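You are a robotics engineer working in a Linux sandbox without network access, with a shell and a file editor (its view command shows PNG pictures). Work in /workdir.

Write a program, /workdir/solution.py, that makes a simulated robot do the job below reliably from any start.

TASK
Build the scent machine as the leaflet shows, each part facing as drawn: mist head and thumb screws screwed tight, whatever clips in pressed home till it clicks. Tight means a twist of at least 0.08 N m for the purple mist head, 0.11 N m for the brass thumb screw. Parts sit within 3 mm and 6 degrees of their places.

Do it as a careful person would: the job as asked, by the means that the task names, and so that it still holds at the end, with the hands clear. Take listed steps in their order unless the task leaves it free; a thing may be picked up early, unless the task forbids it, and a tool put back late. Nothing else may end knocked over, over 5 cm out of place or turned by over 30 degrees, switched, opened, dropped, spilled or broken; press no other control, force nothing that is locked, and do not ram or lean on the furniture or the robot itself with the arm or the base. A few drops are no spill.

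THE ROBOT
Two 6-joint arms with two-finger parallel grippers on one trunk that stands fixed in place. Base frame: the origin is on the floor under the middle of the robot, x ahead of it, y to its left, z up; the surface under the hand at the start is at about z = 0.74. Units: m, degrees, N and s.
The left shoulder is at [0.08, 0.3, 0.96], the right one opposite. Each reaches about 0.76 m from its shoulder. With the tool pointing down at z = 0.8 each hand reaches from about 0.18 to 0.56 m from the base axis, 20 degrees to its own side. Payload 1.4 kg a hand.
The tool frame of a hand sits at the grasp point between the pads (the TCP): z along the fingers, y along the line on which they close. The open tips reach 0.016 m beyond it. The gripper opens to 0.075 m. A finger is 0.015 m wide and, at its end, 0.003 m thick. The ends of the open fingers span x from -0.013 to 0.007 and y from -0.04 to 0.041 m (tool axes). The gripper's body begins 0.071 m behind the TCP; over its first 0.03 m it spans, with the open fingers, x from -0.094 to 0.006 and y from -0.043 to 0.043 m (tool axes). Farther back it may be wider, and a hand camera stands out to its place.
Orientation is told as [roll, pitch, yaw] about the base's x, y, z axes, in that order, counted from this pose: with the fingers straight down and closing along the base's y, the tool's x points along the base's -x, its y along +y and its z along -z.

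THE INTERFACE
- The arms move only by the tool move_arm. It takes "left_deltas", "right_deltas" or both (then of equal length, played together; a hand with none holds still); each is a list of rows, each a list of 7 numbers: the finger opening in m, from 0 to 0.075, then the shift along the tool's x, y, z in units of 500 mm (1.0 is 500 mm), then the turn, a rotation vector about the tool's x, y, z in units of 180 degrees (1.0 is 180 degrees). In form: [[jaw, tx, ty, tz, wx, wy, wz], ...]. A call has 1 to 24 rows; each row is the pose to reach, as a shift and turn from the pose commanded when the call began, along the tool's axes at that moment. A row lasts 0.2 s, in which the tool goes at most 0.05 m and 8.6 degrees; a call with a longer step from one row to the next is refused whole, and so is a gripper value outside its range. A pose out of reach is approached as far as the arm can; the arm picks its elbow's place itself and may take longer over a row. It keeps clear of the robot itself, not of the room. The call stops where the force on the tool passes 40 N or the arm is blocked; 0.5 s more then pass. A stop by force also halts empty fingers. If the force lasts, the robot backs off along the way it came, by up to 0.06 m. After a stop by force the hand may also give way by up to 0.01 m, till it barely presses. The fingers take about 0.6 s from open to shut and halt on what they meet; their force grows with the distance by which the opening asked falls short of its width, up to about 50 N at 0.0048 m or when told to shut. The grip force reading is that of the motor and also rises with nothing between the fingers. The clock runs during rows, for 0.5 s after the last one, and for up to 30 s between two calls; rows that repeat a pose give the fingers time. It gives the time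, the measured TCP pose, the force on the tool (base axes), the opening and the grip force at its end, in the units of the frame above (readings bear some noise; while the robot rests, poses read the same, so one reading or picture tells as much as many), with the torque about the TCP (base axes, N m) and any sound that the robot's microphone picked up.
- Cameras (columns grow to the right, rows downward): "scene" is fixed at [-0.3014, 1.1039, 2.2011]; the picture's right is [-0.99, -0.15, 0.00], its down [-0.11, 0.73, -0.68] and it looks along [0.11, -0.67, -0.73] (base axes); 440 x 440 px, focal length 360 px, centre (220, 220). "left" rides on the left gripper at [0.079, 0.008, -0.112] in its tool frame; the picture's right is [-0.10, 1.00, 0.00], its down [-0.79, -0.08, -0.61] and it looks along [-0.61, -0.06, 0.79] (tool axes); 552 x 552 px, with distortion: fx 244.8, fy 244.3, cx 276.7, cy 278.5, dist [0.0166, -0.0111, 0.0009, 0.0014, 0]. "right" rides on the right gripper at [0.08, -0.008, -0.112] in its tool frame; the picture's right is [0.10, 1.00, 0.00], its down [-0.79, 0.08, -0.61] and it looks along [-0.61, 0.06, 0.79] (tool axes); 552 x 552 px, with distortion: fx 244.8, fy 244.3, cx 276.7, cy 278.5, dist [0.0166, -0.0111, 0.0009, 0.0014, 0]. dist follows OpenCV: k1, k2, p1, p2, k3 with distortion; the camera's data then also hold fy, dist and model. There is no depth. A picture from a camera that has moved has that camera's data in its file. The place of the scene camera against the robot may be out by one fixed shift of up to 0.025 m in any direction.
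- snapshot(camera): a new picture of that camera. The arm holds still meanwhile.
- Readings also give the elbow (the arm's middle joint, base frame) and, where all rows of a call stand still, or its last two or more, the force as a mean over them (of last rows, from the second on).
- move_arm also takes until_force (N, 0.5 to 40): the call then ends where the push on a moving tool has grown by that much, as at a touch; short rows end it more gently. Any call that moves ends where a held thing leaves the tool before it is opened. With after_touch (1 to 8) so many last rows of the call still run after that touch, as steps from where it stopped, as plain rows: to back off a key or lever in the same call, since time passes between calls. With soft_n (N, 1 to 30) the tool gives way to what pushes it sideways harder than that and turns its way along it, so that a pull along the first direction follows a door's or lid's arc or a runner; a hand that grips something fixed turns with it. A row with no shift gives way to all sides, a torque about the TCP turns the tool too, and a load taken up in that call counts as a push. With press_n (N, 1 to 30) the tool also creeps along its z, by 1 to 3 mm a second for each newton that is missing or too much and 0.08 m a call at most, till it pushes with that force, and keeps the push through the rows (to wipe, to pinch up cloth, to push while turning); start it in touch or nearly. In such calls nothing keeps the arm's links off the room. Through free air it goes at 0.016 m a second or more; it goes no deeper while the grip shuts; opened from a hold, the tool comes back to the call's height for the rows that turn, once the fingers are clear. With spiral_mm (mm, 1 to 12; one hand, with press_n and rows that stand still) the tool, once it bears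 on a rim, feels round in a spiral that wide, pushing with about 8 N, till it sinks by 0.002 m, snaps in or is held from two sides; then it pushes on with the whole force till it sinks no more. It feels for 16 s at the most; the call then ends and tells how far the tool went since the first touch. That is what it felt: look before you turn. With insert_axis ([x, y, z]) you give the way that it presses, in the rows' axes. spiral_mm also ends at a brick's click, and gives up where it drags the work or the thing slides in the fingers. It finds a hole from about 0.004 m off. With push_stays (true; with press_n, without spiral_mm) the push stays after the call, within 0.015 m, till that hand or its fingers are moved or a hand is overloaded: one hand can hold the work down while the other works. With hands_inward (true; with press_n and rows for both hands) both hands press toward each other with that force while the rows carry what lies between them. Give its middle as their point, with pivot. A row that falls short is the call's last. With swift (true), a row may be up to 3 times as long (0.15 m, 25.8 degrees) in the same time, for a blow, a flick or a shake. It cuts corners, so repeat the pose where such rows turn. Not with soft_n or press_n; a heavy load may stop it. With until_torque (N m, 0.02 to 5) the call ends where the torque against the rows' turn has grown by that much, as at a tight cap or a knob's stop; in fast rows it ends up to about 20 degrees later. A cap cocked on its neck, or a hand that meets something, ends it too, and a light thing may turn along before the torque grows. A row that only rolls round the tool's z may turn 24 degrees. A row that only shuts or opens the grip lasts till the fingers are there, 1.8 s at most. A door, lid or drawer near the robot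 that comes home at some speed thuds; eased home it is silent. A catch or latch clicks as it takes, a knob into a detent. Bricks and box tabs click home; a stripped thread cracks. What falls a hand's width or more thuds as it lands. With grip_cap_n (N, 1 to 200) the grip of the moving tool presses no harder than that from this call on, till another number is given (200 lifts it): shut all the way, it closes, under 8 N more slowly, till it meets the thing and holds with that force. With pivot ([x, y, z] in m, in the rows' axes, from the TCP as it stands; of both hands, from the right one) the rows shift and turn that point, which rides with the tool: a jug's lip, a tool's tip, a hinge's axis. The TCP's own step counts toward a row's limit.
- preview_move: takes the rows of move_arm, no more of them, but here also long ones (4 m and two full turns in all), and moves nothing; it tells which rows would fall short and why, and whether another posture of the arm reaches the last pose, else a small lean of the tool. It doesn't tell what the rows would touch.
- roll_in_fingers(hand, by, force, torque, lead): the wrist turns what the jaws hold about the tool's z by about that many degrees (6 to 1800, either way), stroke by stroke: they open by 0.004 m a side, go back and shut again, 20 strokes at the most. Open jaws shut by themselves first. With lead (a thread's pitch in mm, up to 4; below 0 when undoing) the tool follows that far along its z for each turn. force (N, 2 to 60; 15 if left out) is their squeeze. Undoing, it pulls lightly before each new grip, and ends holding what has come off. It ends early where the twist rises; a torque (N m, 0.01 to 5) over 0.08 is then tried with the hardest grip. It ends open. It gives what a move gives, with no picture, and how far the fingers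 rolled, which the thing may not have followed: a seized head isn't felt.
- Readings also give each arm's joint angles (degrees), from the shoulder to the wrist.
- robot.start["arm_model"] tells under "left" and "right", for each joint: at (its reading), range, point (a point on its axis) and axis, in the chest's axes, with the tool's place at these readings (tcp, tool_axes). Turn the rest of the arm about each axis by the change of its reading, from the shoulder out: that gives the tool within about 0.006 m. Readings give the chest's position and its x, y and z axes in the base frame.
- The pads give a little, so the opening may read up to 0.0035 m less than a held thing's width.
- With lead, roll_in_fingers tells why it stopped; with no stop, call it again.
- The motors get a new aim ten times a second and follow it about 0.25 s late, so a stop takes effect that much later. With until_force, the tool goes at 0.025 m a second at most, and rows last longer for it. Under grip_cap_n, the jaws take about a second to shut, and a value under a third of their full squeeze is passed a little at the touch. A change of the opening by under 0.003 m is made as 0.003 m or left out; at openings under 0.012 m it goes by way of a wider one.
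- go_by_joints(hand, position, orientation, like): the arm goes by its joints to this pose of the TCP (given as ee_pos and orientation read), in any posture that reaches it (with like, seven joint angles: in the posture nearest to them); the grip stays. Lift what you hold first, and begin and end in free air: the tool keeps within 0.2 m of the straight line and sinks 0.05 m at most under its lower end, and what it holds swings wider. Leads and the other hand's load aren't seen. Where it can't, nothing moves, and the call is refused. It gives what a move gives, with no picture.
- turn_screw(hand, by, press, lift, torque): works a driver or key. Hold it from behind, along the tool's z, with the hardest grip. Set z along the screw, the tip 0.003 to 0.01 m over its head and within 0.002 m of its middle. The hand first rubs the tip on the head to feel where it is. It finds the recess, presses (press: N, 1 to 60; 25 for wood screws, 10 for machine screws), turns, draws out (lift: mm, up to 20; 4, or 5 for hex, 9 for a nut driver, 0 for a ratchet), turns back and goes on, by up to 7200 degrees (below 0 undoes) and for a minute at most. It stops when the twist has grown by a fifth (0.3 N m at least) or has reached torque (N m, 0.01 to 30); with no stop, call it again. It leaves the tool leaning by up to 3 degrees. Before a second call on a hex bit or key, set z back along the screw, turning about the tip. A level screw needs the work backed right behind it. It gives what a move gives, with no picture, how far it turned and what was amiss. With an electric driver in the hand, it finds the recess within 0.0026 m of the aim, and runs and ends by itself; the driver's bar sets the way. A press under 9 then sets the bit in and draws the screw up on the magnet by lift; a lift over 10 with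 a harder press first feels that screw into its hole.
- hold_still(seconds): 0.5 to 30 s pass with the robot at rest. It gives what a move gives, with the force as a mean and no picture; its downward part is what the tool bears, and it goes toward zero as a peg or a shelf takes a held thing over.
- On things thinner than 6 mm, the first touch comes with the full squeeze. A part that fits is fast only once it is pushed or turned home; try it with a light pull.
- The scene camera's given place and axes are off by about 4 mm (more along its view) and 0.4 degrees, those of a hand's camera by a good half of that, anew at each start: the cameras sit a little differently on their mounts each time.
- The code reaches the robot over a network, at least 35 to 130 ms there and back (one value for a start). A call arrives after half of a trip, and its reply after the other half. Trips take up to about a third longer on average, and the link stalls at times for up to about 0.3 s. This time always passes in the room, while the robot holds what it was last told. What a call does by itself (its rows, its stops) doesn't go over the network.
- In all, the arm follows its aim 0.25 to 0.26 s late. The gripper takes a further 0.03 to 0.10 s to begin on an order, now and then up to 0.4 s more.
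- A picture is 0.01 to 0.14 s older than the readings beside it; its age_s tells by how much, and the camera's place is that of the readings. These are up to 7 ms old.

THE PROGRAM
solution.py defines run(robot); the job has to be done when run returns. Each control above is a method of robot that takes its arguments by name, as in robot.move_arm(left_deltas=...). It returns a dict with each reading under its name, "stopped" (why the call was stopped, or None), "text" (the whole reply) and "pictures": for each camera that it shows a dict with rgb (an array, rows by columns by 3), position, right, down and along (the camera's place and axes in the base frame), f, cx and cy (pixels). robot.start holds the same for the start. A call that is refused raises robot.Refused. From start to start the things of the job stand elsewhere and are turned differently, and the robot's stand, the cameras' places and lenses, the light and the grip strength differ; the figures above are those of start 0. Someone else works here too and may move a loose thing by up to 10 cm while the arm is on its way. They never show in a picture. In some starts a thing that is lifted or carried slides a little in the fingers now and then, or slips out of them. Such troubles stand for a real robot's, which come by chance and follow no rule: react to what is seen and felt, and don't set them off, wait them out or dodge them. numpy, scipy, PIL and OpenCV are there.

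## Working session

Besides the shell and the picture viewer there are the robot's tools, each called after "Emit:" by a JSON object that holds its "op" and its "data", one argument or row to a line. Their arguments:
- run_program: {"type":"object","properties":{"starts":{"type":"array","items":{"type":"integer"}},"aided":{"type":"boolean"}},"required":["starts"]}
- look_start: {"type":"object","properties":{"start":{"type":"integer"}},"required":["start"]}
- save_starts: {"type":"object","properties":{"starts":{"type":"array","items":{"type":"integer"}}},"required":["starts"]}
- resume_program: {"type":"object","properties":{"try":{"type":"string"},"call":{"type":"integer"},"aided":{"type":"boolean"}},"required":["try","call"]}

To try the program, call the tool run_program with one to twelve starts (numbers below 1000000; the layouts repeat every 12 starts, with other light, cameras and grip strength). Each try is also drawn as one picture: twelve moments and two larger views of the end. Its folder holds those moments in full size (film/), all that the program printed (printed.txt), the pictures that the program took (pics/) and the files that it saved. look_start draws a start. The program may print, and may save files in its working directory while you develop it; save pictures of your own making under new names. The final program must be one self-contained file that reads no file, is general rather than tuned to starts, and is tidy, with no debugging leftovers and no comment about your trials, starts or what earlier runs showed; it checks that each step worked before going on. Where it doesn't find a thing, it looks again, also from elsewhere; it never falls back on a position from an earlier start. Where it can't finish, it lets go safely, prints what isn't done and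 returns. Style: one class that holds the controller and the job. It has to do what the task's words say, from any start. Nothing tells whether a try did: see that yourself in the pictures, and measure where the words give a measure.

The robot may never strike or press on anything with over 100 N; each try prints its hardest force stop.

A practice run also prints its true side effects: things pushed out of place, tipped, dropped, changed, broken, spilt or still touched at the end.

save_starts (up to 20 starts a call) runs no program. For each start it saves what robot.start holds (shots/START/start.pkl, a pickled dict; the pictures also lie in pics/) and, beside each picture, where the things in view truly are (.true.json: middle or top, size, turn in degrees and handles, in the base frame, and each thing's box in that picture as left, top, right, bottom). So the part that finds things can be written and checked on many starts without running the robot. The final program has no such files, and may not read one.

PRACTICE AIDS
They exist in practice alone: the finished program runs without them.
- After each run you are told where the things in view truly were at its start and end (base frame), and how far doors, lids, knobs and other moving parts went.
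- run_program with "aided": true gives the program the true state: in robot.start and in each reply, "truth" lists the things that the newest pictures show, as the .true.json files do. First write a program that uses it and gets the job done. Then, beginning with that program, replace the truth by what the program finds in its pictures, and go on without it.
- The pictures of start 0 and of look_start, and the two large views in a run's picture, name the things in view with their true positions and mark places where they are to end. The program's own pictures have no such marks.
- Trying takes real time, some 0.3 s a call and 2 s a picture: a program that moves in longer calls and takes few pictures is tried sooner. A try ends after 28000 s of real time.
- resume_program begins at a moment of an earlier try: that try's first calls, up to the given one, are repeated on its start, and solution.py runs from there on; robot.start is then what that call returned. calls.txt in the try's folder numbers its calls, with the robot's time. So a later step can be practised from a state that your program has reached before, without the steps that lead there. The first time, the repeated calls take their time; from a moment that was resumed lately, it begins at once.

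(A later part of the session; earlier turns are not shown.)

```bash
cd /workdir && cat src/n_see.py src/o_move.py
```

```text
    # ------------------------------------------------------------ looking

    def others(self, *left_out):
        """All things whose place is known, but for these."""
        return [t for t in self.things.values() if t.T is not None and not any(t is u for u in left_out)]

    def snap(self, hand):
        picture = self.robot.snapshot(camera=hand)["pictures"][hand]
        gain = table_gain(picture["rgb"])
        if gain is not None:
            self.gain[hand] = gain
        view = make_view(picture, self.gain[hand], self.tool(hand) @ self.mount[hand])
        view.hand, view.q, view.jaw = hand, self.joints(hand), self.opening(hand)
        for holder, part in self.held.items():
            if part:
                part.T = self.tool(holder) @ part.grip
        return view

    def mask_fingers(self, view):
        view.free &= 1 - outline_mask(view, finger_pieces(view.jaw), view.T @ inv(self.mount[view.hand]), 2)

    def fit_mount(self, hand, views):
        """Finds how the camera truly sits on the hand, from the outline of the open fingers."""
        for view in views:
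            view.T = self.mount[hand]
        pairs = [(view, solid(finger_pieces(view.jaw, 4)), np.eye(4), []) for view in views]
        for _, shape, _, _ in pairs:
            shape.sharp[:] = False
        fits = [fit_edges(pairs, at(*start), spread(2, 0.25), (6, 4, 3, 2, 1.5, 1.5), np.eye(4))
                for start in ((0, 0, 0), (2, 2, 0), (2, -2, 0), (-2, 2, 0), (-2, -2, 0))]
        best = max(fits, key=lambda fit: fit.support)
        self.mount[hand] = inv(best.T) @ self.mount[hand]
        self.note("mount", hand, best.support, step_between(np.eye(4), best.T))  #DBG

    def place_cameras(self, views):
        for view in views:
            view.T = true_pose(view.hand, self.errors[view.hand], view.q) @ self.mount[view.hand]

    def sight(self, thing, view, T, doubt):
        """Fits a large thing, believed within about doubt mm of T, in a single view."""
        starts, reaches = [T], (3, 2, 2, 1.5)
        if doubt > 3:
            sigma = np.r_[doubt, doubt, doubt / 2, doubt / 12, doubt / 12, doubt / 5] * 0.7
            tried, scores = climb(partial(likeness, [view], thing.shape), np.array([T] * 4), sigma, self.rng, 6)
            starts = tried[np.argsort(-scores)[:2]] if doubt > 10 else [T, tried[scores.argmax()]]
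            reaches = (9, 7, 5, 4, 3, 2, 1.5)
        pairs = [(view, thing.shape, np.eye(4), self.others(thing))]
        fit = max((fit_edges(pairs, start, spread(doubt, doubt / 5), reaches, T) for start in starts),
                  key=lambda f: f.support)
        lever = np.eye(6)
        lever[:3, 3:] = np.radians(np.cross(T[:3, 3] - view.T[:3, 3], np.eye(3)))
        cov = 2 * inv(fit.information + 1e-4 * np.eye(6)) + lever @ spread(0.7, 0.12) @ lever.T
        return SimpleNamespace(thing=thing, hand=view.hand, q=view.q, T=fit.T, seen=inv(view.T) @ fit.T, cov=cov,
                               support=fit.support, count=fit.count)

    def showing(self, thing, T, views):
        """The views that show much of a thing at T, the best first."""
        points = apply(T, thing.shape.points[::7])
        share = [in_sight(v, points, self.others(thing)).mean() for v in views]
        merit = [s / norm(v.T[:3, 3] - T[:3, 3]) for s, v in zip(share, views)]
        return [views[k] for k in np.argsort(merit)[::-1] if share[k] > 0.3]

    def find_large(self, thing, views, doubt):
        """Searches the table for the chassis, the cover, the leaflet or a tray; tells whether it was found."""
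        x, y, yaw = (a.ravel() for a in np.mgrid[320:760:25, -540:541:25, -180:180 if thing.name == "chassis" else 0:15])
        T = at(x + 350 * (thing.name == "leaflet"), y, TRAY_FLOOR * (thing.name == "cover")) @ about("z", yaw)
        rest = [without(view, self.others(thing)) for view in views]
        scores, starts = likeness(rest[::2], thing.shape, T), []
        for _ in range(3):
            starts.append(T[scores.argmax()])
            scores[apart(T, starts[-1])[0] < 120] = -1
        score = partial(likeness, rest, thing.shape)
        starts, scores = climb(score, np.array(starts), np.r_[14, 14, 0, 0, 0, 7], self.rng, 6)
        if thing.name == "leaflet":
            thing.T = starts[scores.argmax()] if scores.max() > 0.25 else None
            return thing.T is not None
        turns = about("z", np.arange(0, 360, 90 if "tray" in thing.name else 180))
        best, thing.T = 0.0, None

        def try_out(poses, doubt):
            nonlocal best
            shown = self.showing(thing, poses[0], views)[:4]
            for T in poses:
                fits = [self.sight(thing, view, T, doubt) for view in shown]
                merits = [fit.count * max(fit.support - 0.45, 0) for fit in fits]
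                self.note("large", thing.name, T[:2, 3], np.array([f.support for f in fits]), sum(merits))  #DBG
                if sum(merits) > best:
                    best, thing.T = sum(merits), levelled(fits[np.argmax(merits)].T, T[2, 3])

        for start in starts[scores > 0.7 * scores.max()]:
            try_out(start @ turns, doubt)
        if thing.name == "parts tray" and self.things["cover"].T is not None:
            try_out([levelled(self.things["cover"].T @ COVER_TO_TRAY, 0)], doubt)
        if thing.T is not None:
            try_out(thing.T @ turns, doubt / 2)
        return thing.T is not None

    def calibrate_arms(self, views):
        """Finds the large things, and from them how far the arms' readings are off."""
        def take(marks, doubt):
            found = [self.sight(t, view, t.T, doubt) for t in marks for view in self.showing(t, t.T, views)]
            self.note("sight", np.array([s.support for s in found]))  #DBG
            return [s for s in found if s.support > max(0.5, 0.72 * max(s.support for s in found))]

        sightings = []
        for name, doubt in (("chassis", 20), ("cover", 8), ("fittings tray", 6), ("parts tray", 6), ("leaflet", 6)):
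            if self.find_large(self.things[name], views, doubt if sightings else 20) and name in LANDMARKS:
                sightings += take([self.things[name]], doubt)
                self.errors = calibrate(self.errors, sightings, self.mount)
                self.place_cameras(views)
        self.sightings = take([t for t in self.others() if t.name in LANDMARKS], 2)
        self.errors = calibrate(self.errors, self.sightings, self.mount)
        self.place_cameras(views)
        for view in views:
            self.anchor(view, self.landmarks())

    def landmarks(self):
        return [t for t in self.others(*self.held.values()) if t.name in LANDMARKS]

    def ground(self, *left_out):
        """What loose parts may rest on."""
        relief = relief_of(t for t in self.others(*left_out) if t.name != "leaflet")
        return SimpleNamespace(relief=relief, wide=widened(relief, 2), narrow=widened(relief, -2))

    def find_table(self, views):
        """Outlines the table top."""
        points = np.stack(np.broadcast_arrays(*np.mgrid[200:900:10, -780:781:10], 0), -1)
        votes, weights = 0.0, 0.4
        for view in views:
            pixels = project(view, points)[0]
            weight = pick_pixels(view.free, pixels)
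            votes += weight * colour_table()[pick_pixels(view.codes, pixels), COLOUR_INDEX["table"]]
            weights += weight
        top = cv2.morphologyEx((votes / weights > 0.5).astype("u1"), cv2.MORPH_OPEN, np.ones((3, 3)))
        corners = np.concatenate([points[top > 0]] + [apply(t.T, t.shape.corners) for t in self.landmarks()])
        self.table = np.zeros(MAP_SIZE, "u1")
        cv2.fillConvexPoly(self.table, cv2.convexHull((corners[:, :2] - MAP_CORNER)[:, ::-1].astype("i4")), 1)

    def seeing(self, point, views, part, count=5):
        """The nearest views that have a point in sight."""
        others = self.others(part)
        around = point + np.array([(0, 0, 4), (12, 0, 4), (-12, 0, 4), (0, 12, 4), (0, -12, 4)])
        views = sorted(views, key=lambda view: norm(view.T[:3, 3] - point))
        return list(islice((view for view in views if in_sight(view, around, others).mean() > 0.5), count))

    def judge(self, part, views, T, cov, reaches=(3, 2, 2, 1.5, 1.5), slack=0.7):
        """Fits a part's edges, starting at T, and rates the result by edges and colours together."""
        others = [t for t in self.others(part) if apart(t.T, T)[0] < t.shape.radius + 150]
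        fit = fit_edges([(view, part.shape, np.eye(4), others) for view in views], T, cov, reaches, slack=slack)
        fit.likeness = likeness(views, part.shape, fit.T[None], others)[0]
        fit.merit = fit.support + 0.6 * fit.likeness
        return fit

    def fit_about(self, part, views, point, ground):
        """The resting pose in which a part best explains what the views show around a point of its colour."""
        def score(T):
            return likeness(views, part.shape, T) - 0.03 * unrest(ground, part.kind, T)

        def best_of(turns, count, sigma, rounds):
            turns = np.repeat(turns, 1 + 150 // len(turns), 0)
            within = self.rng.normal(size=(len(turns), 3)) * (1 + 0.3 * np.abs(part.shape.corners).max(0))
            T = at(*point) @ turns @ at(*(within - colour_middle(part.shape)).T)
            for _ in range(2):
                T = at(*np.outer(-ray / ray[2], np.clip(gap_over(ground.narrow, apply(T, hull)), -25, 25))) @ T
            return climb(score, T[np.argsort(-score(T))[:count]], sigma, self.rng, rounds, 20)

        ray = unit(np.sum([unit(view.T[:3, 3] - point) for view in views], 0) + [0, 0, 0.3])
        hull, yaws, far = hull_points(part.kind), about("z", np.arange(0, 360, 10)), 1 + part.shape.radius / 8
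        square = [best_of(yaws @ turn, 3, np.r_[far, far, 1, 0, 0, 10], 5) for turn in RESTING[part.kind]]
        top = max(scores.max() for _, scores in square)
        if top < 0.06:
            return None
        turns = nudged(np.eye(4), np.c_[np.zeros((400, 3)), Rotation.random(400, self.rng).as_rotvec(True)])
        T, scores = best_of(turns, 5, np.r_[4, 4, 3, 14, 14, 14], 4)
        T = np.r_[T, [poses[scores.argmax()] for poses, scores in square]]
        T, scores = climb(score, T, np.r_[2, 2, 2, 8, 8, 8], self.rng, 5, 24)
        starts = [(poses[scores.argmax()], spread([3, 3, 1.5], [1, 1, 8]), 0.07 if k else 0.1)
                  for k, (poses, scores) in enumerate(square) if scores.max() > 0.7 * top]
        starts += [(T[k], spread([3, 3, 2], 8), 0.0) for k in np.argsort(-scores)[:3]]
        fits = [self.judge(part, views, T, cov) for T, cov, _ in starts]
        for fit, (_, _, bonus) in zip(fits, starts):
            fit.merit += bonus - 0.03 * unrest(ground, part.kind, fit.T)
        return max(fits, key=lambda fit: fit.merit)

    def search(self, parts, views):
        """Searches the views for parts whose place is not known, the most striking colours first."""
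        grid = np.stack(np.mgrid[260:820:4, -700:700:4], -1)
        ground = self.ground()
        heights = height(ground.narrow, grid)[..., None] + np.array([7.0, 18, 32])
        points = np.stack(np.broadcast_arrays(grid[..., :1], grid[..., 1:], heights), -1).astype("f4")
        inside = height(widened(self.table, 6), grid)[..., None]
        boards = [t for t in self.others() if t.name == "leaflet"]
        views = [without(view, boards) for view in views]
        spots = []
        for view in views:
            pixels, depth = project(view, points)
            spots.append((pixel_index(view.free, pixels), (1e5 / np.maximum(depth, 200) ** 2).astype("f2")))
        for kind in sorted({part.kind for part in parts}, key=list(SHAPES).index):
            wanted, colour = [part for part in parts if part.kind == kind], main_colour(SHAPES[kind])
            rest = [without(view, self.others(), CONFUSED.get(colour, [colour])) for view in views]
            votes, weights = 0.0, 1.0
            for view, (k, weight) in zip(rest, spots):
                fits = colour_table()[view.codes, COLOUR_INDEX[colour]]
                around = cv2.medianBlur((255 * fits).astype("u1"), 61) / 255 * (colour in ("white", "black"))
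                weight = weight * view.free.take(k)
                votes, weights = votes + weight * (cv2.blur(fits, (3, 3)) - around).take(k), weights + weight
            votes = cv2.GaussianBlur((votes / weights).astype("f4"), (0, 0), min(SHAPES[kind].radius / 20, 1.5)) * inside
            found, ground = [], self.ground()
            for _ in range(len(wanted) + 5):
                k = np.unravel_index(votes.argmax(), votes.shape)
                if votes[k] < 0.04 or sum(fit.merit > SURE for fit in found) >= len(wanted):
                    break
                point, shown = points[k].astype(float), self.seeing(points[k], rest, wanted[0])
                self.note("vote", votes[k])  #DBG
                votes[norm(grid - point[:2], axis=-1) < 18] = 0
                fit = self.fit_about(wanted[0], shown, point, ground) if shown else None
                self.note("spot", kind, point, len(shown), fit and (fit.T[:3, 3], round(fit.support, 2), round(fit.likeness, 2)))  #DBG
                if fit and fit.merit > LIKELY and all(apart(fit.T, other.T)[0] > 10 for other in found):
                    found.append(fit)
                    near = norm(grid - fit.T[:2, 3], axis=-1) < 70
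                    near[near] = (depth_in(SHAPES[kind], apply(inv(fit.T), points[near])) > -8).any(-1)
                    votes[near] = 0
                    if len(wanted) > 1:
                        rest = [without(view, [SimpleNamespace(shape=SHAPES[kind], T=fit.T)]) for view in rest]
            for part, fit in zip(wanted, sorted(found, key=lambda fit: -fit.merit)):
                part.T, part.cov = fit.T, fit.cov
                part.fit = fit  #DBG

    def anchor(self, view, marks):
        """Corrects a view's pose by things that stand still; gives the correction."""
        tool = view.T @ inv(self.mount[view.hand])
        pairs = [(view, t.shape, inv(tool) @ t.T, self.others(t)) for t in marks]
        fit = fit_edges(pairs, tool, spread(1.5, 0.3), (4, 3, 2, 1.5))
        correction = tool @ inv(fit.T) if fit.support > 0.4 and fit.count > 60 else np.eye(4)
        view.T = correction @ view.T
        self.note("anchor", view.hand, fit.support, fit.count, step_between(tool, correction @ tool))  #DBG
        return correction

    def note(self, *words):  #DBG
        pass  #DBG
    def picture(self, *words):  #DBG
        pass  #DBG

    # ------------------------------------------------------------ moving

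    def reach(self, hand, T):
        """The joint readings that bring the tool to T, and the room left to the limits."""
        return joints_for(hand, self.errors[hand], inv(self.drift[hand]) @ T)

    def command(self, hand, T):
        """The pose to ask for so that the tool gets to T, or as near as it can."""
        return forward(hand, np.clip(self.reach(hand, T)[0] + self.sag[hand], JOINT_MIN, JOINT_MAX))

    def trail(self, hand):
        """By how much each joint falls short of its command."""
        return inverse(hand, self.aim[hand])[0] - self.joints(hand)

    def go_to(self, hand, pose):
        """Commands a pose outright, by the joints; tells whether the robot took it."""
        try:
            self.reading = self.robot.go_by_joints(
                hand=hand, position=((pose[:3, 3] + [0, 0, TABLE_HEIGHT]) / 1000).tolist(),
                orientation=Rotation.from_matrix((pose @ DOWN)[:3, :3]).as_euler("xyz", degrees=True).tolist(),
                like=list(self.reading[hand + "_joint angles"]))
        except self.robot.Refused:
            return False
        self.aim[hand] = pose
        return True

    def relax(self, hand, sink=0.0):
        """Takes the command, which a push or a stop leaves unknown, back to where the tool is."""
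        for lift in (-sink, 2, 8):
            q = nearest_joints(hand, at(z=lift) @ self.read_pose(hand)) + self.sag[hand]
            if self.go_to(hand, forward(hand, np.clip(q, JOINT_MIN, JOINT_MAX))):
                return
        raise Trouble("the %s arm does not take its commands" % hand)

    def send(self, hand, poses, **options):
        """One call of move_arm through these commanded poses."""
        steps = step_between(np.eye(4), inv(self.aim[hand]) @ poses)
        rows = np.c_[np.full(len(steps), self.jaw[hand] / 1000), steps[:, :3] / 500, steps[:, 3:] / 180]
        self.reading = self.robot.move_arm(**{hand + "_deltas": rows.tolist()}, **options)
        self.aim[hand] = poses[-1]

    def play(self, hand, poses, jaw=None, **options):
        """Runs through commanded poses, one a row."""
        self.jaw[hand] = self.jaw[hand] if jaw is None else min(jaw, JAW_OPEN)
        for k in range(0, len(poses), 24):
            self.send(hand, poses[k:k + 24], **options)
            distance, angle = apart(self.aim[hand], self.read_pose(hand))
            why = self.reading["stopped"] or (distance > 40 or angle > 9 or "out of reach" in self.reading["text"])
            if why:
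                self.relax(hand)
                raise Trouble("the %s hand did not get through its move (%s)" % (hand, why))

    def slide(self, hand, T, step=8.0, jaw=None, **options):
        """Moves the tool straight to T, by so many mm a row."""
        self.play(hand, stepped(self.aim[hand], self.command(hand, T), step, min(step / 2, 7)), jaw, **options)

    def set_jaw(self, hand, jaw, **options):
        self.play(hand, np.array([self.aim[hand]] * 2), jaw, **options)

    def room(self, *left_out):
        """The relief of all known things but these, widened by several radii."""
        things = self.others(*left_out, *self.held.values())
        key = [self.headroom] + [(t.name, t.T.tobytes()) for t in things]
        if key != self.last_room[0]:
            relief = np.maximum(relief_of(things), self.headroom)
            self.last_room = key, {radius: widened(relief, radius) for radius in (1, 3, 5, 6, 8, 12)}
        return self.last_room[1]

    def moving_points(self, hand):
        """Points on the gripper and on what it holds, in the tool's axes."""
        near, far = hand_points(max(self.opening(hand), self.jaw[hand]))
        part = self.held[hand]
        return np.r_[near[::5], far, apply(part.grip, hull_points(part.kind)) if part else near[:0]]

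    def travel(self, hand, T, jaw=None):
        """Takes the tool to T by the lowest way that clears everything on the table."""
        if not self.parked[OTHER[hand]] and not self.together:
            self.park(OTHER[hand])
        self.jaw[hand] = self.jaw[hand] if jaw is None else min(jaw, JAW_OPEN)
        self.drift[hand], self.parked[hand] = np.eye(4), False
        relief, points = self.room()[12], self.moving_points(hand)
        start, goal = self.aim[hand], self.command(hand, T)
        line = forward(hand, np.linspace(inverse(hand, start)[0], inverse(hand, goal)[0], 50))

        def lifted(poses, level):
            q = nearest_joints(hand, at(z=np.maximum(level - poses[..., 2, 3], 0)) @ poses)
            return q, forward(hand, q)

        def clearance(q):
            return gap_over(relief, apply(true_pose(hand, self.errors[hand], q - self.sag[hand]), points))

        for level in np.arange(line[:, 2, 3].min(), 400, 15):
            q, cruise = lifted(line, level)
            if clearance(q).min() > 18 + 15 * self.sag[hand].any():
                break
        else:
            raise Trouble("there is no free way for the %s hand" % hand)
        pace = (28, 5) if self.held[hand] else (45, 7.3)
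        up, down = (lifted(end, np.linspace(end[2, 3], level, 20))[1] for end in (start, goal))
        legs = np.r_[start[None], up], np.r_[up[-1:], cruise], np.r_[down[::-1], goal[None]]
        rows = [thinned(leg, *pace) for leg in legs if np.max(apart(leg[0], leg)) > 0.01]
        self.play(hand, np.concatenate([np.r_[leg, leg[-1:]] for leg in rows] + [goal[None]]))

    def park(self, hand):
        """Takes a hand out of the way, beside the table."""
        self.parked[OTHER[hand]], other = True, self.parked[OTHER[hand]]
        try:
            self.travel(hand, parking_pose(hand))
        finally:
            self.parked[OTHER[hand]] = other
        self.parked[hand] = True

    def viewpoint(self, point, hands, taken, distance=160.0):
        """A hand and its pose for a close look at a point, from another side than the views taken."""
        yaw, pitch, far = (a.ravel() for a in np.meshgrid(np.arange(0, 360, 15), (0, 15, 30, 42), (1, 1.2, 1.5)))
        ray = unit(np.array([0, -0.42, 1]))
        room, others, offers = self.room(), self.others(), []
        for hand in hands:
            T = at(*point) @ about("z", yaw) @ about("y", -pitch) @ DOWN
            T = T @ at(*-apply(self.mount[hand], np.outer(far * distance, ray)).T)
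            q, spare = joints_for(hand, self.errors[hand], T)
            eyes = (T @ self.mount[hand])[:, :3, 3]
            cost = (3 * far + np.abs(pitch - 28) / 40 + np.abs(q - self.joints(hand)).max(1) / 150
                    + 1.5 * self.parked[hand] + 0.3 * np.maximum(8 - spare, 0))
            for view in taken:
                cost += 5 * np.maximum(unit(eyes - point) @ unit(view.T[:3, 3] - point) - 0.6, 0)
            clear = gap_over(room[12], apply(T, np.concatenate(hand_points(JAW_OPEN))[::2])) > 22
            offers += [(cost[k], hand, T[k], eyes[k]) for k in np.flatnonzero(clear & (spare > 2))]
        for _, hand, T, eye in sorted(offers, key=lambda offer: offer[0]):
            large = [t for t in others if t.shape.radius > 100]
            if all(cast(t.shape, apply(inv(t.T), eye[None]), unit(point - eye)[None] @ t.T[:3, :3])[0][0]
                   > norm(point - eye) - 15 for t in large):
                return hand, T
        return None, None

    def look(self, hand, marks=None):
        """A view from where the hand is, corrected by the landmarks in it."""
        view = self.snap(hand)
        self.mask_fingers(view)
        self.drift[hand] = self.anchor(view, self.landmarks() if marks is None else marks) @ self.drift[hand]
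        return view

    def look_at(self, point, hands=SIDE, taken=(), distance=160.0):
        hand, T = self.viewpoint(np.asarray(point, float), hands, taken, distance)
        if hand is None:
            return []
        self.travel(hand, T, JAW_OPEN)
        return [self.look(hand)]
```

```bash
cd /workdir && cat src/q_handle.py src/r_job.py
```

```text
    # ------------------------------------------------------------ planning a grasp

    def strain(self, hand, T, rise=45):
        """A price for how awkward each tool pose is for the arm; infinite out of reach."""
        spare = np.minimum(*(joints_for(hand, self.errors[hand], at(z=lift) @ T)[1] for lift in (0, rise)))
        tilt = slope(-T[..., :3, 2])
        return np.where((spare > 3) & (tilt < 66), (tilt / 45) ** 2 + 0.12 * np.maximum(12 - spare, 0), np.inf)

    def offers(self, hand, part, poses, margins, prices=0.0, upright=0.0, leans=(0,), rise=45):
        """For each grasp on a part at one of these poses: the lowest price, with its pose, tool pose and opening.

        margins: the room beside each pad and its price. leans: by how much the fingers may meet the part askew.
        """
        grasps, room = grasps_of(part.kind), self.room(part)
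        askew = at(z=8 - np.abs(leans) / 6) @ about("x", leans) @ at(z=-8)
        T = (poses[:, None, None] @ grasps.poses @ askew[:, None]).reshape(-1, len(grasps.poses), 4, 4)
        prices = (np.ones(len(poses)) * prices)[:, None] + np.abs(leans) / 6
        cost = self.strain(hand, T, rise) + prices.reshape(-1, 1) + upright * slope(-T[..., :3, 2]) / 45
        every = np.arange(len(grasps.poses))
        best = SimpleNamespace(cost=every + np.inf, row=every * 0, jaw=every * 0.0)
        for row in np.argsort(cost, 0):
            for margin, extra in margins:
                g = np.flatnonzero(cost[row, every] + extra < best.cost - 0.1)
                jaw = np.minimum(grasps.widths[g] + 2 * margin, JAW_OPEN)
                total = cost[row[g], g] + extra + crowding(room, T[row[g], g], jaw)
                free = np.isfinite(total)
                total[free] += crowding(room, T[row[g], g][free] @ at(z=-APPROACH), jaw[free])
                better = total < best.cost[g]
                g = g[better]
                best.cost[g], best.row[g], best.jaw[g] = total[better], row[g], jaw[better]
        best.pose, best.tool = poses[best.row // len(leans)], T[best.row, every]
        return best

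    # ------------------------------------------------------------ picking up

    def steer(self, hand, T, step=6.0, **options):
        """Moves the tool straight to T, allowing for how far it trails its command just now."""
        trail = np.clip(self.trail(hand), self.sag[hand] - 2, self.sag[hand] + 2)
        goal = forward(hand, np.clip(self.reach(hand, T)[0] + trail, JOINT_MIN, JOINT_MAX))
        self.play(hand, stepped(self.aim[hand], goal, step, min(step / 2, 7)), **options)
        self.note("steer", step_between(self.tool(hand), T))  #DBG

    def settle(self, hand, T, tolerance, tries=3):
        """Nudges the tool till it is at T."""
        for _ in range(tries):
            off = step_between(self.tool(hand), T)
            if norm(off * [1, 1, 0.3, 0.3, 0.3, 0.5]) < tolerance:
                break
            self.steer(hand, T, 3.0)

    def shut(self, hand, part, width, force=45):
        """Shuts the fingers on a part and notes how it then lies in them."""
        self.set_jaw(hand, 0, grip_cap_n=force)
        if not width - 4.5 < self.opening(hand) < width + 2.5:
            raise Trouble("the fingers shut to %.0f mm on the %s" % (self.opening(hand), part.kind))
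        self.held[hand], part.width = part, width

    def see_held(self, hand, view, doubt=1.0):
        """Refines how the part lies in the fingers."""
        part, tool = self.held[hand], view.T @ inv(self.mount[hand])
        cov = carried(spread(doubt * np.array([1.5, 0.5, 1.5]), doubt * np.array([1, 4, 1])), tool)
        fit = self.judge(part, [view], tool @ part.grip, cov, (4, 3, 2, 2, 1.5, 1.5), slack=0.3)
        self.note("held", part.name, fit.support, fit.likeness, fit.count, step_between(part.grip, inv(tool) @ fit.T))  #DBG
        self.picture(view, part, fit.T, "held")  #DBG
        part.T, part.grip = fit.T, inv(tool) @ fit.T
        return fit

    def pick(self, hand, part, offer, g):
        """Takes a part by the grasp number g of an offer."""
        grasps, part.T = grasps_of(part.kind), offer.pose[g]
        grasp, width, jaw = inv(part.T) @ offer.tool[g], grasps.widths[g], offer.jaw[g]
        self.travel(hand, part.T @ grasp @ at(z=-APPROACH), jaw)
        view = self.look(hand)
        fit = self.judge(part, [view], part.T, spread([1.5, 1.5, 0.7], [1, 1, 2]), (4, 3, 2, 1.5, 1.5), slack=0.1)
        self.note("before", part.name, fit.support, fit.likeness, step_between(part.T, fit.T))  #DBG
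        self.picture(view, part, fit.T, "before")  #DBG
        part.T = fit.T
        self.steer(hand, part.T @ grasp @ at(z=-3))
        self.steer(hand, part.T @ grasp, 3.0)
        self.settle(hand, part.T @ grasp, 1.0, 3)
        off = step_between(np.eye(4), inv(part.T @ grasp) @ self.tool(hand))
        self.shut(hand, part, width)
        part.grip = inv(grasps.poses[g] @ nudged(np.eye(4), off * [1, 0, 1, 0, 1, 0]))
        raised = at(z=25) @ self.tool(hand)
        self.slide(hand, raised, 5.0)
        for _ in range(2 * (part.kind in HEAVY)):
            self.sag[hand] = self.trail(hand)
            self.slide(hand, raised, 5.0)
            self.note("sag", self.sag[hand], step_between(self.tool(hand), self.aim[hand]))  #DBG
        self.see_held(hand, self.look(hand))

    def let_go(self, hand, jaw):
        part = self.held[hand]
        part.T, self.held[hand] = self.tool(hand) @ part.grip, None
        if self.sag[hand].any():
            self.sag[hand] = np.zeros(6)
            self.relax(hand)
        self.set_jaw(hand, jaw)
        self.slide(hand, self.tool(hand) @ at(z=-APPROACH), 6.0)

    def push(self, hand, force, rows=(6,), ease=True, **options):
        """Pushes straight down with that force, then eases off; gives the lowest tool pose and whether it clicked."""
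        axis, clicked = -self.tool(hand)[2, :3], False
        for count in rows:
            self.send(hand, np.array([self.aim[hand]] * count), press_n=force, insert_axis=axis.tolist(), **options)
            clicked = any(sound in self.reading["text"].partition("heard")[2] for sound in ("snap", "click"))
            if clicked or self.reading["stopped"]:
                break
        lowest = self.tool(hand)
        if ease:
            self.relax(hand, 2.0)
        return lowest, clicked

    # ------------------------------------------------------------ the chassis

    def stands(self):
        """Free places for the chassis, one for each way that it may face, priced by how far the arms must reach."""
        chassis = self.things["chassis"]
        x, y, yaw = np.mgrid[370:560:10, -200:201:10, -180:180:15].reshape(3, -1, 24).transpose(0, 2, 1)
        T = at(x, y) @ about("z", yaw)
        price = self.stand_price(T)
        room, rim = self.room(chassis), apply(at(z=0), skin([box(230, 135, 0, 0.1, None)], 14))
        near = widened(room[12][::4, ::4], 10).repeat(4, 0).repeat(4, 1)
        for k in range(len(T)):
            points = apply(T[k], rim)
            free = (height(room[12], points).max(1) == 0) & (height(self.table, points).min(1) > 0)
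            price[k] += np.where(free, height(near, points).max(1) / 60, np.inf)
        k = np.arange(len(T)), price.argmin(1)
        return T[k], price[k]

    def stand_price(self, T):
        price = 0.0
        for step in STEPS:
            hand = "left" if step.kind in ("cell", "strap", "cover", "wheel", "nozzle") else "right"
            far = norm((T @ step.place)[..., :2, 3] - [SHOULDER_X, SIDE[hand] * SHOULDER_Y], axis=-1)
            price += (1 + 20 * step.twist) * (np.maximum(far - 420, 0) / 90) ** 2
        return price

    def bring_chassis(self):
        """Moves the chassis to where both arms reach it well."""
        chassis = self.things["chassis"]
        grasps = grasps_of("chassis")
        for _ in range(3):
            stands, prices = self.stands()
            self.note("stand", self.stand_price(chassis.T), prices)  #DBG
            if self.stand_price(chassis.T) < prices.min() + 2:
                return
            plans = []
            for hand in SIDE:
                here = self.offers(hand, chassis, chassis.T[None], [(9, 0)])
                there = self.offers(hand, chassis, stands, [(6, 0)], 2 * prices)
                total = grasps.prices + here.cost + there.cost
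                g = total.argmin()
                plans.append((total[g], hand, g, here, there.pose[g]))
            cost, hand, g, here, stand = min(plans, key=lambda plan: plan[0])
            self.note("plan", cost, hand, g, step_between(np.eye(4), stand), step_between(np.eye(4), grasps.poses[g]))  #DBG
            self.pick(hand, chassis, here, g)
            self.travel(hand, at(z=20) @ stand @ inv(chassis.grip))
            self.steer(hand, at(z=5) @ stand @ inv(chassis.grip))
            self.push(hand, 3)
            self.let_go(hand, grasps.widths[g] + 14)
            chassis.T = levelled(chassis.T, 0)
            view = self.look(hand, [t for t in self.landmarks() if t is not chassis])
            s = self.sight(chassis, view, chassis.T, 5)
            self.note("chassis", s.support, step_between(chassis.T, s.T))  #DBG
            chassis.T = levelled(s.T, 0)
            self.picture(view, chassis, s.T, "stand")  #DBG

    # ------------------------------------------------------------ fitting the parts

    def inspect(self, part):
        """Takes a close look at a part from two sides."""
        if part.kind == "cover":
            return
        views, point = [], apply(part.T, colour_middle(part.shape)[None])[0]
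        for _ in range(2):
            views += self.look_at(point, taken=views)
        colour = main_colour(part.shape)
        rest = [without(view, self.others(part), CONFUSED.get(colour, [colour])) for view in views]
        fits = [self.judge(part, views, part.T, spread([3, 3, 1.5], [2, 2, 5]), (5, 4, 3, 2, 1.5, 1.5)),
                self.fit_about(part, rest, point, self.ground(part))]
        self.note("inspect", part.name, [(round(f.support, 2), round(f.likeness, 2), step_between(part.T, f.T)) for f in fits if f])  #DBG
        fit = max((fit for fit in fits if fit), key=lambda fit: fit.merit)
        part.T = fit.T
        for view in views: self.picture(view, part, fit.T, "inspect")  #DBG

    def register(self, hand):
        """A view from where the hand is, corrected by the machine itself."""
        view = self.snap(hand)
        self.mask_fingers(view)
        if self.held[hand] is self.things["cover"]:
            self.drift[hand] = self.anchor(view, self.landmarks()) @ self.drift[hand]
            return view
        base = self.things["cover" if self.things["cover"].place is not None else "chassis"]
        for doubt in (3.5, 8):
            seen = self.sight(base, view, base.T, doubt)
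            self.note("register", seen.support, seen.count, step_between(base.T, seen.T))  #DBG
            if seen.support > 0.5:
                break
        correction = base.T @ inv(seen.T)
        self.drift[hand], view.T = correction @ self.drift[hand], correction @ view.T
        return view

    def goals(self, step):
        return self.things["chassis"].T @ step.place @ SYMMETRY[step.kind]

    def seat(self, hand, part, step, goal, jaw):
        hover = at(z=step.depth + 4) @ goal
        if part.kind == "cover":
            self.travel(hand, at(z=115) @ goal @ inv(part.grip))
            self.see_held(hand, self.register(hand), 1)
            self.settle(hand, at(z=105) @ goal @ inv(part.grip), 1.5)
            self.true("cover")  #DBG
            self.steer(hand, at(z=10) @ hover @ inv(part.grip), 8)
        else:
            self.travel(hand, at(z=10) @ hover @ inv(part.grip))
        for attempt in range(4):
            for _ in range(2):
                self.see_held(hand, self.register(hand), 0.5)
                self.settle(hand, hover @ inv(part.grip), 0.6, 8)
            self.note("hover", step_between(hover, self.tool(hand) @ part.grip))  #DBG
            self.true(part.kind)  #DBG
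            lowest, _ = self.push(hand, 4, ease=False)
            self.note("touch", step_between(goal, lowest @ part.grip))  #DBG
            if (lowest @ part.grip)[2, 3] > goal[2, 3] + step.depth - 3.5:
                lowest, _ = self.push(hand, 6, spiral_mm=3, ease=False)
                self.note("spiral", step_between(goal, lowest @ part.grip))  #DBG
            self.relax(hand, 2)
            self.see_held(hand, self.register(hand), 1)
            self.note("seated", step_between(goal, part.T))  #DBG
            self.true(part.kind)  #DBG
            if part.T[2, 3] < goal[2, 3] + step.depth - 3 and apart(part.T, goal)[1] < 7:
                break
            self.slide(hand, at(z=8) @ self.tool(hand))
        self.let_go(hand, jaw)
        view = self.register(hand)
        self.true(part.kind)  #DBG
        self.picture(view, part, goal, "left")  #DBG
        part.T, part.place = goal, inv(self.things["chassis"].T) @ goal

    def press(self, part, point, force):
        """Presses on a point of a part with the shut fingertips."""
        yaw, pitch = (a.ravel() for a in np.meshgrid(np.arange(0, 360, 15), (0, 15, 30, -15)))
        T = at(*point) @ about("z", yaw) @ about("y", -pitch) @ DOWN @ at(np.where(pitch > 0, 3, -1), 0, -16)
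        crowded = crowding(self.room(part), at(z=3) @ T, 0)
        cost = {hand: self.strain(hand, T) + crowded + self.parked[hand]
                + np.abs(self.reach(hand, T)[0] - self.joints(hand)).max(1) / 200 for hand in SIDE}
        hand = min(SIDE, key=lambda hand: cost[hand].min())
        T = T[cost[hand].argmin()]
        self.travel(hand, at(z=22) @ T)
        self.set_jaw(hand, 0, grip_cap_n=15)
        self.register(hand)
        self.steer(hand, at(z=6 + 4) @ T)
        self.settle(hand, at(z=6) @ T, 1.5)
        lowest, clicked = self.push(hand, force, (14, 10, 10))
        self.note("pressed", step_between(T, lowest), step_between(T, self.tool(hand)))  #DBG
        self.slide(hand, at(z=25) @ self.tool(hand))

    def install(self, part, step):
        self.inspect(part)
        grasps, goals, plans = grasps_of(part.kind), self.goals(step), []
        starts = part.T @ SYMMETRY[part.kind]
        for hand in SIDE:
            here = self.offers(hand, part, starts, [(8, 0), (4, 0.8)], leans=(0,) if len(starts) != 4 else (0, -12, 12))
            there = self.offers(hand, part, at(z=step.drop) @ goals, [(4, 0), (2, 0.5)], upright=1 + 10 * step.twist,
                                rise=125 if part.kind == 'cover' else 45)
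            total = grasps.prices + here.cost + there.cost
            g = total.argmin()
            self.note("offers", hand, here.cost.min(), there.cost.min(), total[g])  #DBG
            plans.append((total[g], hand, g, here, there.pose[g], there.jaw[g]))
        cost, hand, g, here, goal, release = min(plans, key=lambda plan: plan[0])
        self.note("plan", cost, hand, grasps.widths[g], grasps.poses[g][:3, 3], "tilts", slope(-here.tool[g][:3, 2]), slope(-(goal @ grasps.poses[g])[:3, 2]))  #DBG
        if not np.isfinite(cost):
            raise Trouble("there is no way to take the " + part.kind)
        self.pick(hand, part, here, g)
        self.seat(hand, part, step, goal, release)
        if step.push > 20:
            self.press(part, part.T[:3, 3] + [0, 0, part.shape.corners[:, 2].max()], 29)
            view = self.register(hand)
            self.true(part.kind)  #DBG
            self.picture(view, part, part.T, "pressed")  #DBG

    def tighten(self, part, step, lead):
        """Takes a part from straight above and screws it in."""
        z, width = {"mist head": (14, 30), "screw": (19, 20)}[part.kind]

        def arc(hand, point):
            T = at(*point) @ about("z", -np.arange(0, 720, 7.5)) @ DOWN @ at(-PAD)
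            q, spare = self.reach(hand, T)
            spin = SIDE[hand] * q[:, 5]
            k = np.argmin(np.abs(spin[:48] - 92) + 100 * (spare[:48] < 3))
            return T[k:k + 25], spare[k:k + 25].min()

        point = part.T[:3, 3] + [0, 0, z]
        hand = max(SIDE, key=lambda hand: arc(hand, point)[1])
        T, spare = arc(hand, point)
        self.note("tighten", hand, spare, self.reach(hand, T[[0, -1]])[0])  #DBG
        self.travel(hand, at(z=25) @ T[0], width + 14)
        for k in range(12):
            view = self.register(hand)
            fit = self.judge(part, [view], part.T, spread([0.3, 0.3, 4], 1), (6, 5, 4, 3, 2, 1.5, 1.5), slack=0.1)
            self.note("resting", fit.support, step_between(part.T, fit.T))  #DBG
            self.picture(view, part, fit.T, "resting")  #DBG
            T = arc(hand, np.r_[point[:2], fit.T[2, 3] + z])[0]
            self.steer(hand, T[0], 3)
            self.settle(hand, T[0], 1.0, 3)
            self.set_jaw(hand, 0, grip_cap_n=25)
            rows = self.command(hand, at(z=-np.minimum(np.arange(24), 4)) @ T[1:])
            self.send(hand, rows, until_torque=step.twist * 1.25)
            stop = self.reading["stopped"]
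            self.note("rolled", step_between(T[0], self.tool(hand)), self.reading[hand + "_torque"])  #DBG
            view = self.snap(hand)
            self.true(part.kind, "chassis")  #DBG
            self.picture(view, part, part.T, "rolled")  #DBG
            self.relax(hand)
            self.set_jaw(hand, width + 14)
            if stop:
                break
            self.play(hand, self.command(hand, at(z=3) @ T[-2::-1]))
        self.slide(hand, at(z=30) @ self.tool(hand))
```

```bash
cd /workdir && cat dev/devrun.py dev/build.py dev/lg.py dev/cr.py; cat solution.py; ls dev
```

```text
"""development wrapper: logs calls, records pictures, checkpoints"""
import os;os.environ['OMP_NUM_THREADS']='1';os.environ['OPENBLAS_NUM_THREADS']='1'
import sys,pickle,time,traceback,shutil,zlib;sys.path.insert(0,'/workdir/dev')
import main
from main import *
cv2.setNumThreads(1)
np.set_printoptions(precision=2,suppress=True,linewidth=200,legacy='1.25')
def fmt(w): return ' '.join('%.2f'%x if isinstance(x,float) else str(x) for x in w).replace('array','')
class Spy:
    def __init__(s,robot,n=0):s.r=robot;s.n=n;s.start=robot.start;s.Refused=robot.Refused;s.log=open('log.txt','a',buffering=1);s.t0=time.time();s.truth=None
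    def __getattr__(s,k):
        def f(**a):
            s.n+=1;r=getattr(s.r,k)(**a)
            if r.get('truth'):s.truth=r['truth']
            if k!='snapshot':
                h=a.get('hand') or ('left' if 'left_deltas' in a else 'right')
                extra=[l for l in r['text'].split('\n') if not l.startswith(('clock','left_','right_','chest')) and 'joints allow' not in l]
                s.log.write('#%d t%.0f %s %s %s F%s w%.1f g%.0f %s\n'%(s.n,r['clock'],k,h[0],{x:(len(y) if 'deltas' in x else y) for x,y in a.items() if x not in('hand','insert_axis','position','orientation','like')},r[h+'_force'],r[h+'_gripper_width']*1e3,r[h+'_grip_force'],' | '.join(extra).replace('; the commanded pose is now the measured one','').replace('tool went since the first touch','went')))
            return r
        return f
class Dev(ScentMachineBuilder):
    def note(s,*w):s.robot.log.write('  '+fmt(w)+'\n')
    def snap(s,hand):
        v=super().snap(hand);v.n=s.robot.n;s.note('snap #%d'%v.n,hand);return v
    def picture(s,view,part,T,label):
        import off
        r=min(max(part.shape.radius*1.4,35),130);os.makedirs('c',exist_ok=True)
        cv2.imwrite('c/%04d_%s.png'%(view.n,label),off.crop(view,T[:3,3],r,[(part.shape,T)],300,'%d %s %s'%(view.n,label,part.name),s.others(part)))
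    def true(s,*kinds):
        from truth import short
        L=[(short(t['name']),np.array(t['centre'])*1e3-[0,0,740],t['yaw'],t['tilt']) for t in s.robot.truth or []]
        C=[at(p[0],p[1],0)@about('z',y) for n,p,y,t in L if n=='chassis']
        for n,p,y,t in L:
            if n in kinds and (n!='cell' or p[2]>24 or len(kinds)>1):
                if C and n!='chassis' and norm(p[:2]-C[0][:2,3])<135:s.note('TRUE(ch)',n,apply(inv(C[0]),p[None])[0],'yaw %.0f tilt %.1f'%((y-step_between(np.eye(4),C[0])[5]+180)%360-180,t))
                elif n=='chassis' or not C:s.note('TRUE',n,p,'yaw %.0f tilt %.1f'%(y,t))
    def save(s,tag):
        d={k:v for k,v in vars(s).items() if k not in('robot','last_room')};d['reading']={k:v for k,v in s.reading.items() if k!='pictures'}
        for t in s.things.values():t.shape=None
        open('ck_%s.pkl'%tag,'wb').write(zlib.compress(pickle.dumps((s.robot.n,d)),1))
        for t in s.things.values():t.shape=SHAPES[t.kind]
        s.note('CHECKPOINT',tag,'call',s.robot.n,'real %.0f cpu %.0f'%(time.time()-s.robot.t0,time.process_time()))
def restore(path,robot=None):
    n,d=pickle.loads(zlib.decompress(open(path,'rb').read()));b=Dev.__new__(Dev);vars(b).update(d);b.last_room=(None,None);vars(b).setdefault('sag',{h:np.zeros(6) for h in SIDE})
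    for t in b.things.values():t.shape=SHAPES[t.kind];vars(t).setdefault('place',None)
    if robot:b.robot=Spy(robot,n)
    else:b.note=lambda *w:None
    return b
"""python3 dev/build.py [final]: joins src/*.py into dev/main.py (and, with 'final', strips #DBG lines into solution.py)"""
import glob,sys
src=''.join(open(f).read() for f in sorted(glob.glob('/workdir/src/[a-z]_*.py')))
open('/workdir/dev/main.py','w').write(src)
if 'final' in sys.argv:
    open('/workdir/solution.py','w').write(''.join(l for l in src.splitlines(True) if '#DBG' not in l).rstrip()+'\n')
"""lg.py [run glob] [from line] : prints the newest log and tiles its crops"""
import sys,glob,os,re,cv2,numpy as np
d=sorted(glob.glob('/workdir/runs/%s*'%(sys.argv[1] if len(sys.argv)>1 else '')))[-1];print(d)
L=[l.rstrip()[:260] for l in open(d+'/log.txt') if not l.startswith('  snap')]
pat=sys.argv[2] if len(sys.argv)>2 else '.'
for l in L:
    if re.search(pat,l):print(re.sub(r"'?(left|right)_deltas'?: ",'n',l).replace("'",'').replace('move_arm ','').replace('  ',' '))
F=sorted(glob.glob(d+'/c/*%s*.png'%(sys.argv[3] if len(sys.argv)>3 else '')))[-24:]
if F:
    ims=[cv2.imread(f) for f in F];c=min(len(ims),6 if len(ims)>8 else 4)
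    while len(ims)%c:ims.append(ims[0]*0)
    cv2.imwrite('/workdir/pics/m.png',np.vstack([np.hstack(ims[i:i+c]) for i in range(0,len(ims),c)]))
import sys,glob,cv2,numpy as np
d=sorted(glob.glob('/workdir/runs/%s*'%sys.argv[1]))[-1];lo,hi=int(sys.argv[2]),int(sys.argv[3])
F=[f for f in sorted(glob.glob(d+'/c/*%s*.png'%(sys.argv[4] if len(sys.argv)>4 else ''))) if lo<=int(f.split('/')[-1][:4])<=hi][:24]
ims=[cv2.imread(f) for f in F];c=min(len(ims),6)
while len(ims)%c:ims.append(ims[0]*0)
cv2.imwrite('/workdir/pics/m.png',np.vstack([np.hstack(ims[i:i+c]) for i in range(0,len(ims),c)]))
import sys;sys.path.insert(0,'/workdir/dev')
from devrun import *
def run(robot):
    b=restore('/workdir/runs/034_start36/ck_t14.pkl',robot)
    try:
        b.park('left');b.park('right');b.together=True
        def pose(h,P,tilt,spin,yaw): return at(*P)@about('z',yaw*SIDE[h])@about('y',-tilt)@DOWN@about('z',spin)
        for tilt,yaw,spins in((90,-90,(0,90)),(60,-70,(0,90))):
            T={h:pose(h,(520,0,200),tilt,s,yaw) for h,s in zip(SIDE,spins)}
            for h in SIDE:
                b.note(h,b.reach(h,T[h]),b.reach(h,T[h]@at(z=-60)))
                b.travel(h,T[h]@at(z=-60),75)
            b.slide('right',T['right']@at(z=-6),jaw=20)
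            for z in(-40,-25,-15,-6,0):
                try:b.slide('left',T['left']@at(z=z),jaw=60)
                except Trouble as e:b.note(e)
                b.note(z,step_between(T['left'],b.tool('left')),step_between(T['right'],b.tool('right')))
            b.snap('left');b.snap('right')
            for h in SIDE:b.slide(h,T[h]@at(z=-60))
    except Exception:b.note(traceback.format_exc()[-300:])
__pycache__
base.py
build.py
cal24.pkl
cal25.pkl
cal26.pkl
cal27.pkl
cal28.pkl
cal29.pkl
cal30.pkl
cal31.pkl
cal32.pkl
cal33.pkl
cal34.pkl
cal35.pkl
calib0.py
ch2.pkl
collect.py
cr.py
devrun.py
edges.py
eng.py
fitch.py
fitch2.py
fitch3.py
fitch4.py
fitcover.py
fitfinger.py
fitfinger2.py
fitparts.py
fittray.py
geo0.py
kin0.py
leaf.py
lg.py
look2.py
main.py
maps.py
mont.py
off.py
parts24.pkl
parts25.pkl
parts26.pkl
parts27.pkl
parts28.pkl
parts29.pkl
parts30.pkl
parts31.pkl
parts32.pkl
parts33.pkl
parts34.pkl
parts35.pkl
parts36.pkl
parts37.pkl
parts38.pkl
parts39.pkl
parts40.pkl
parts41.pkl
show_truth.py
t1.py
t2.py
t_cal.py
t_find.py
t_plan.py
truth.py
vw.py
```

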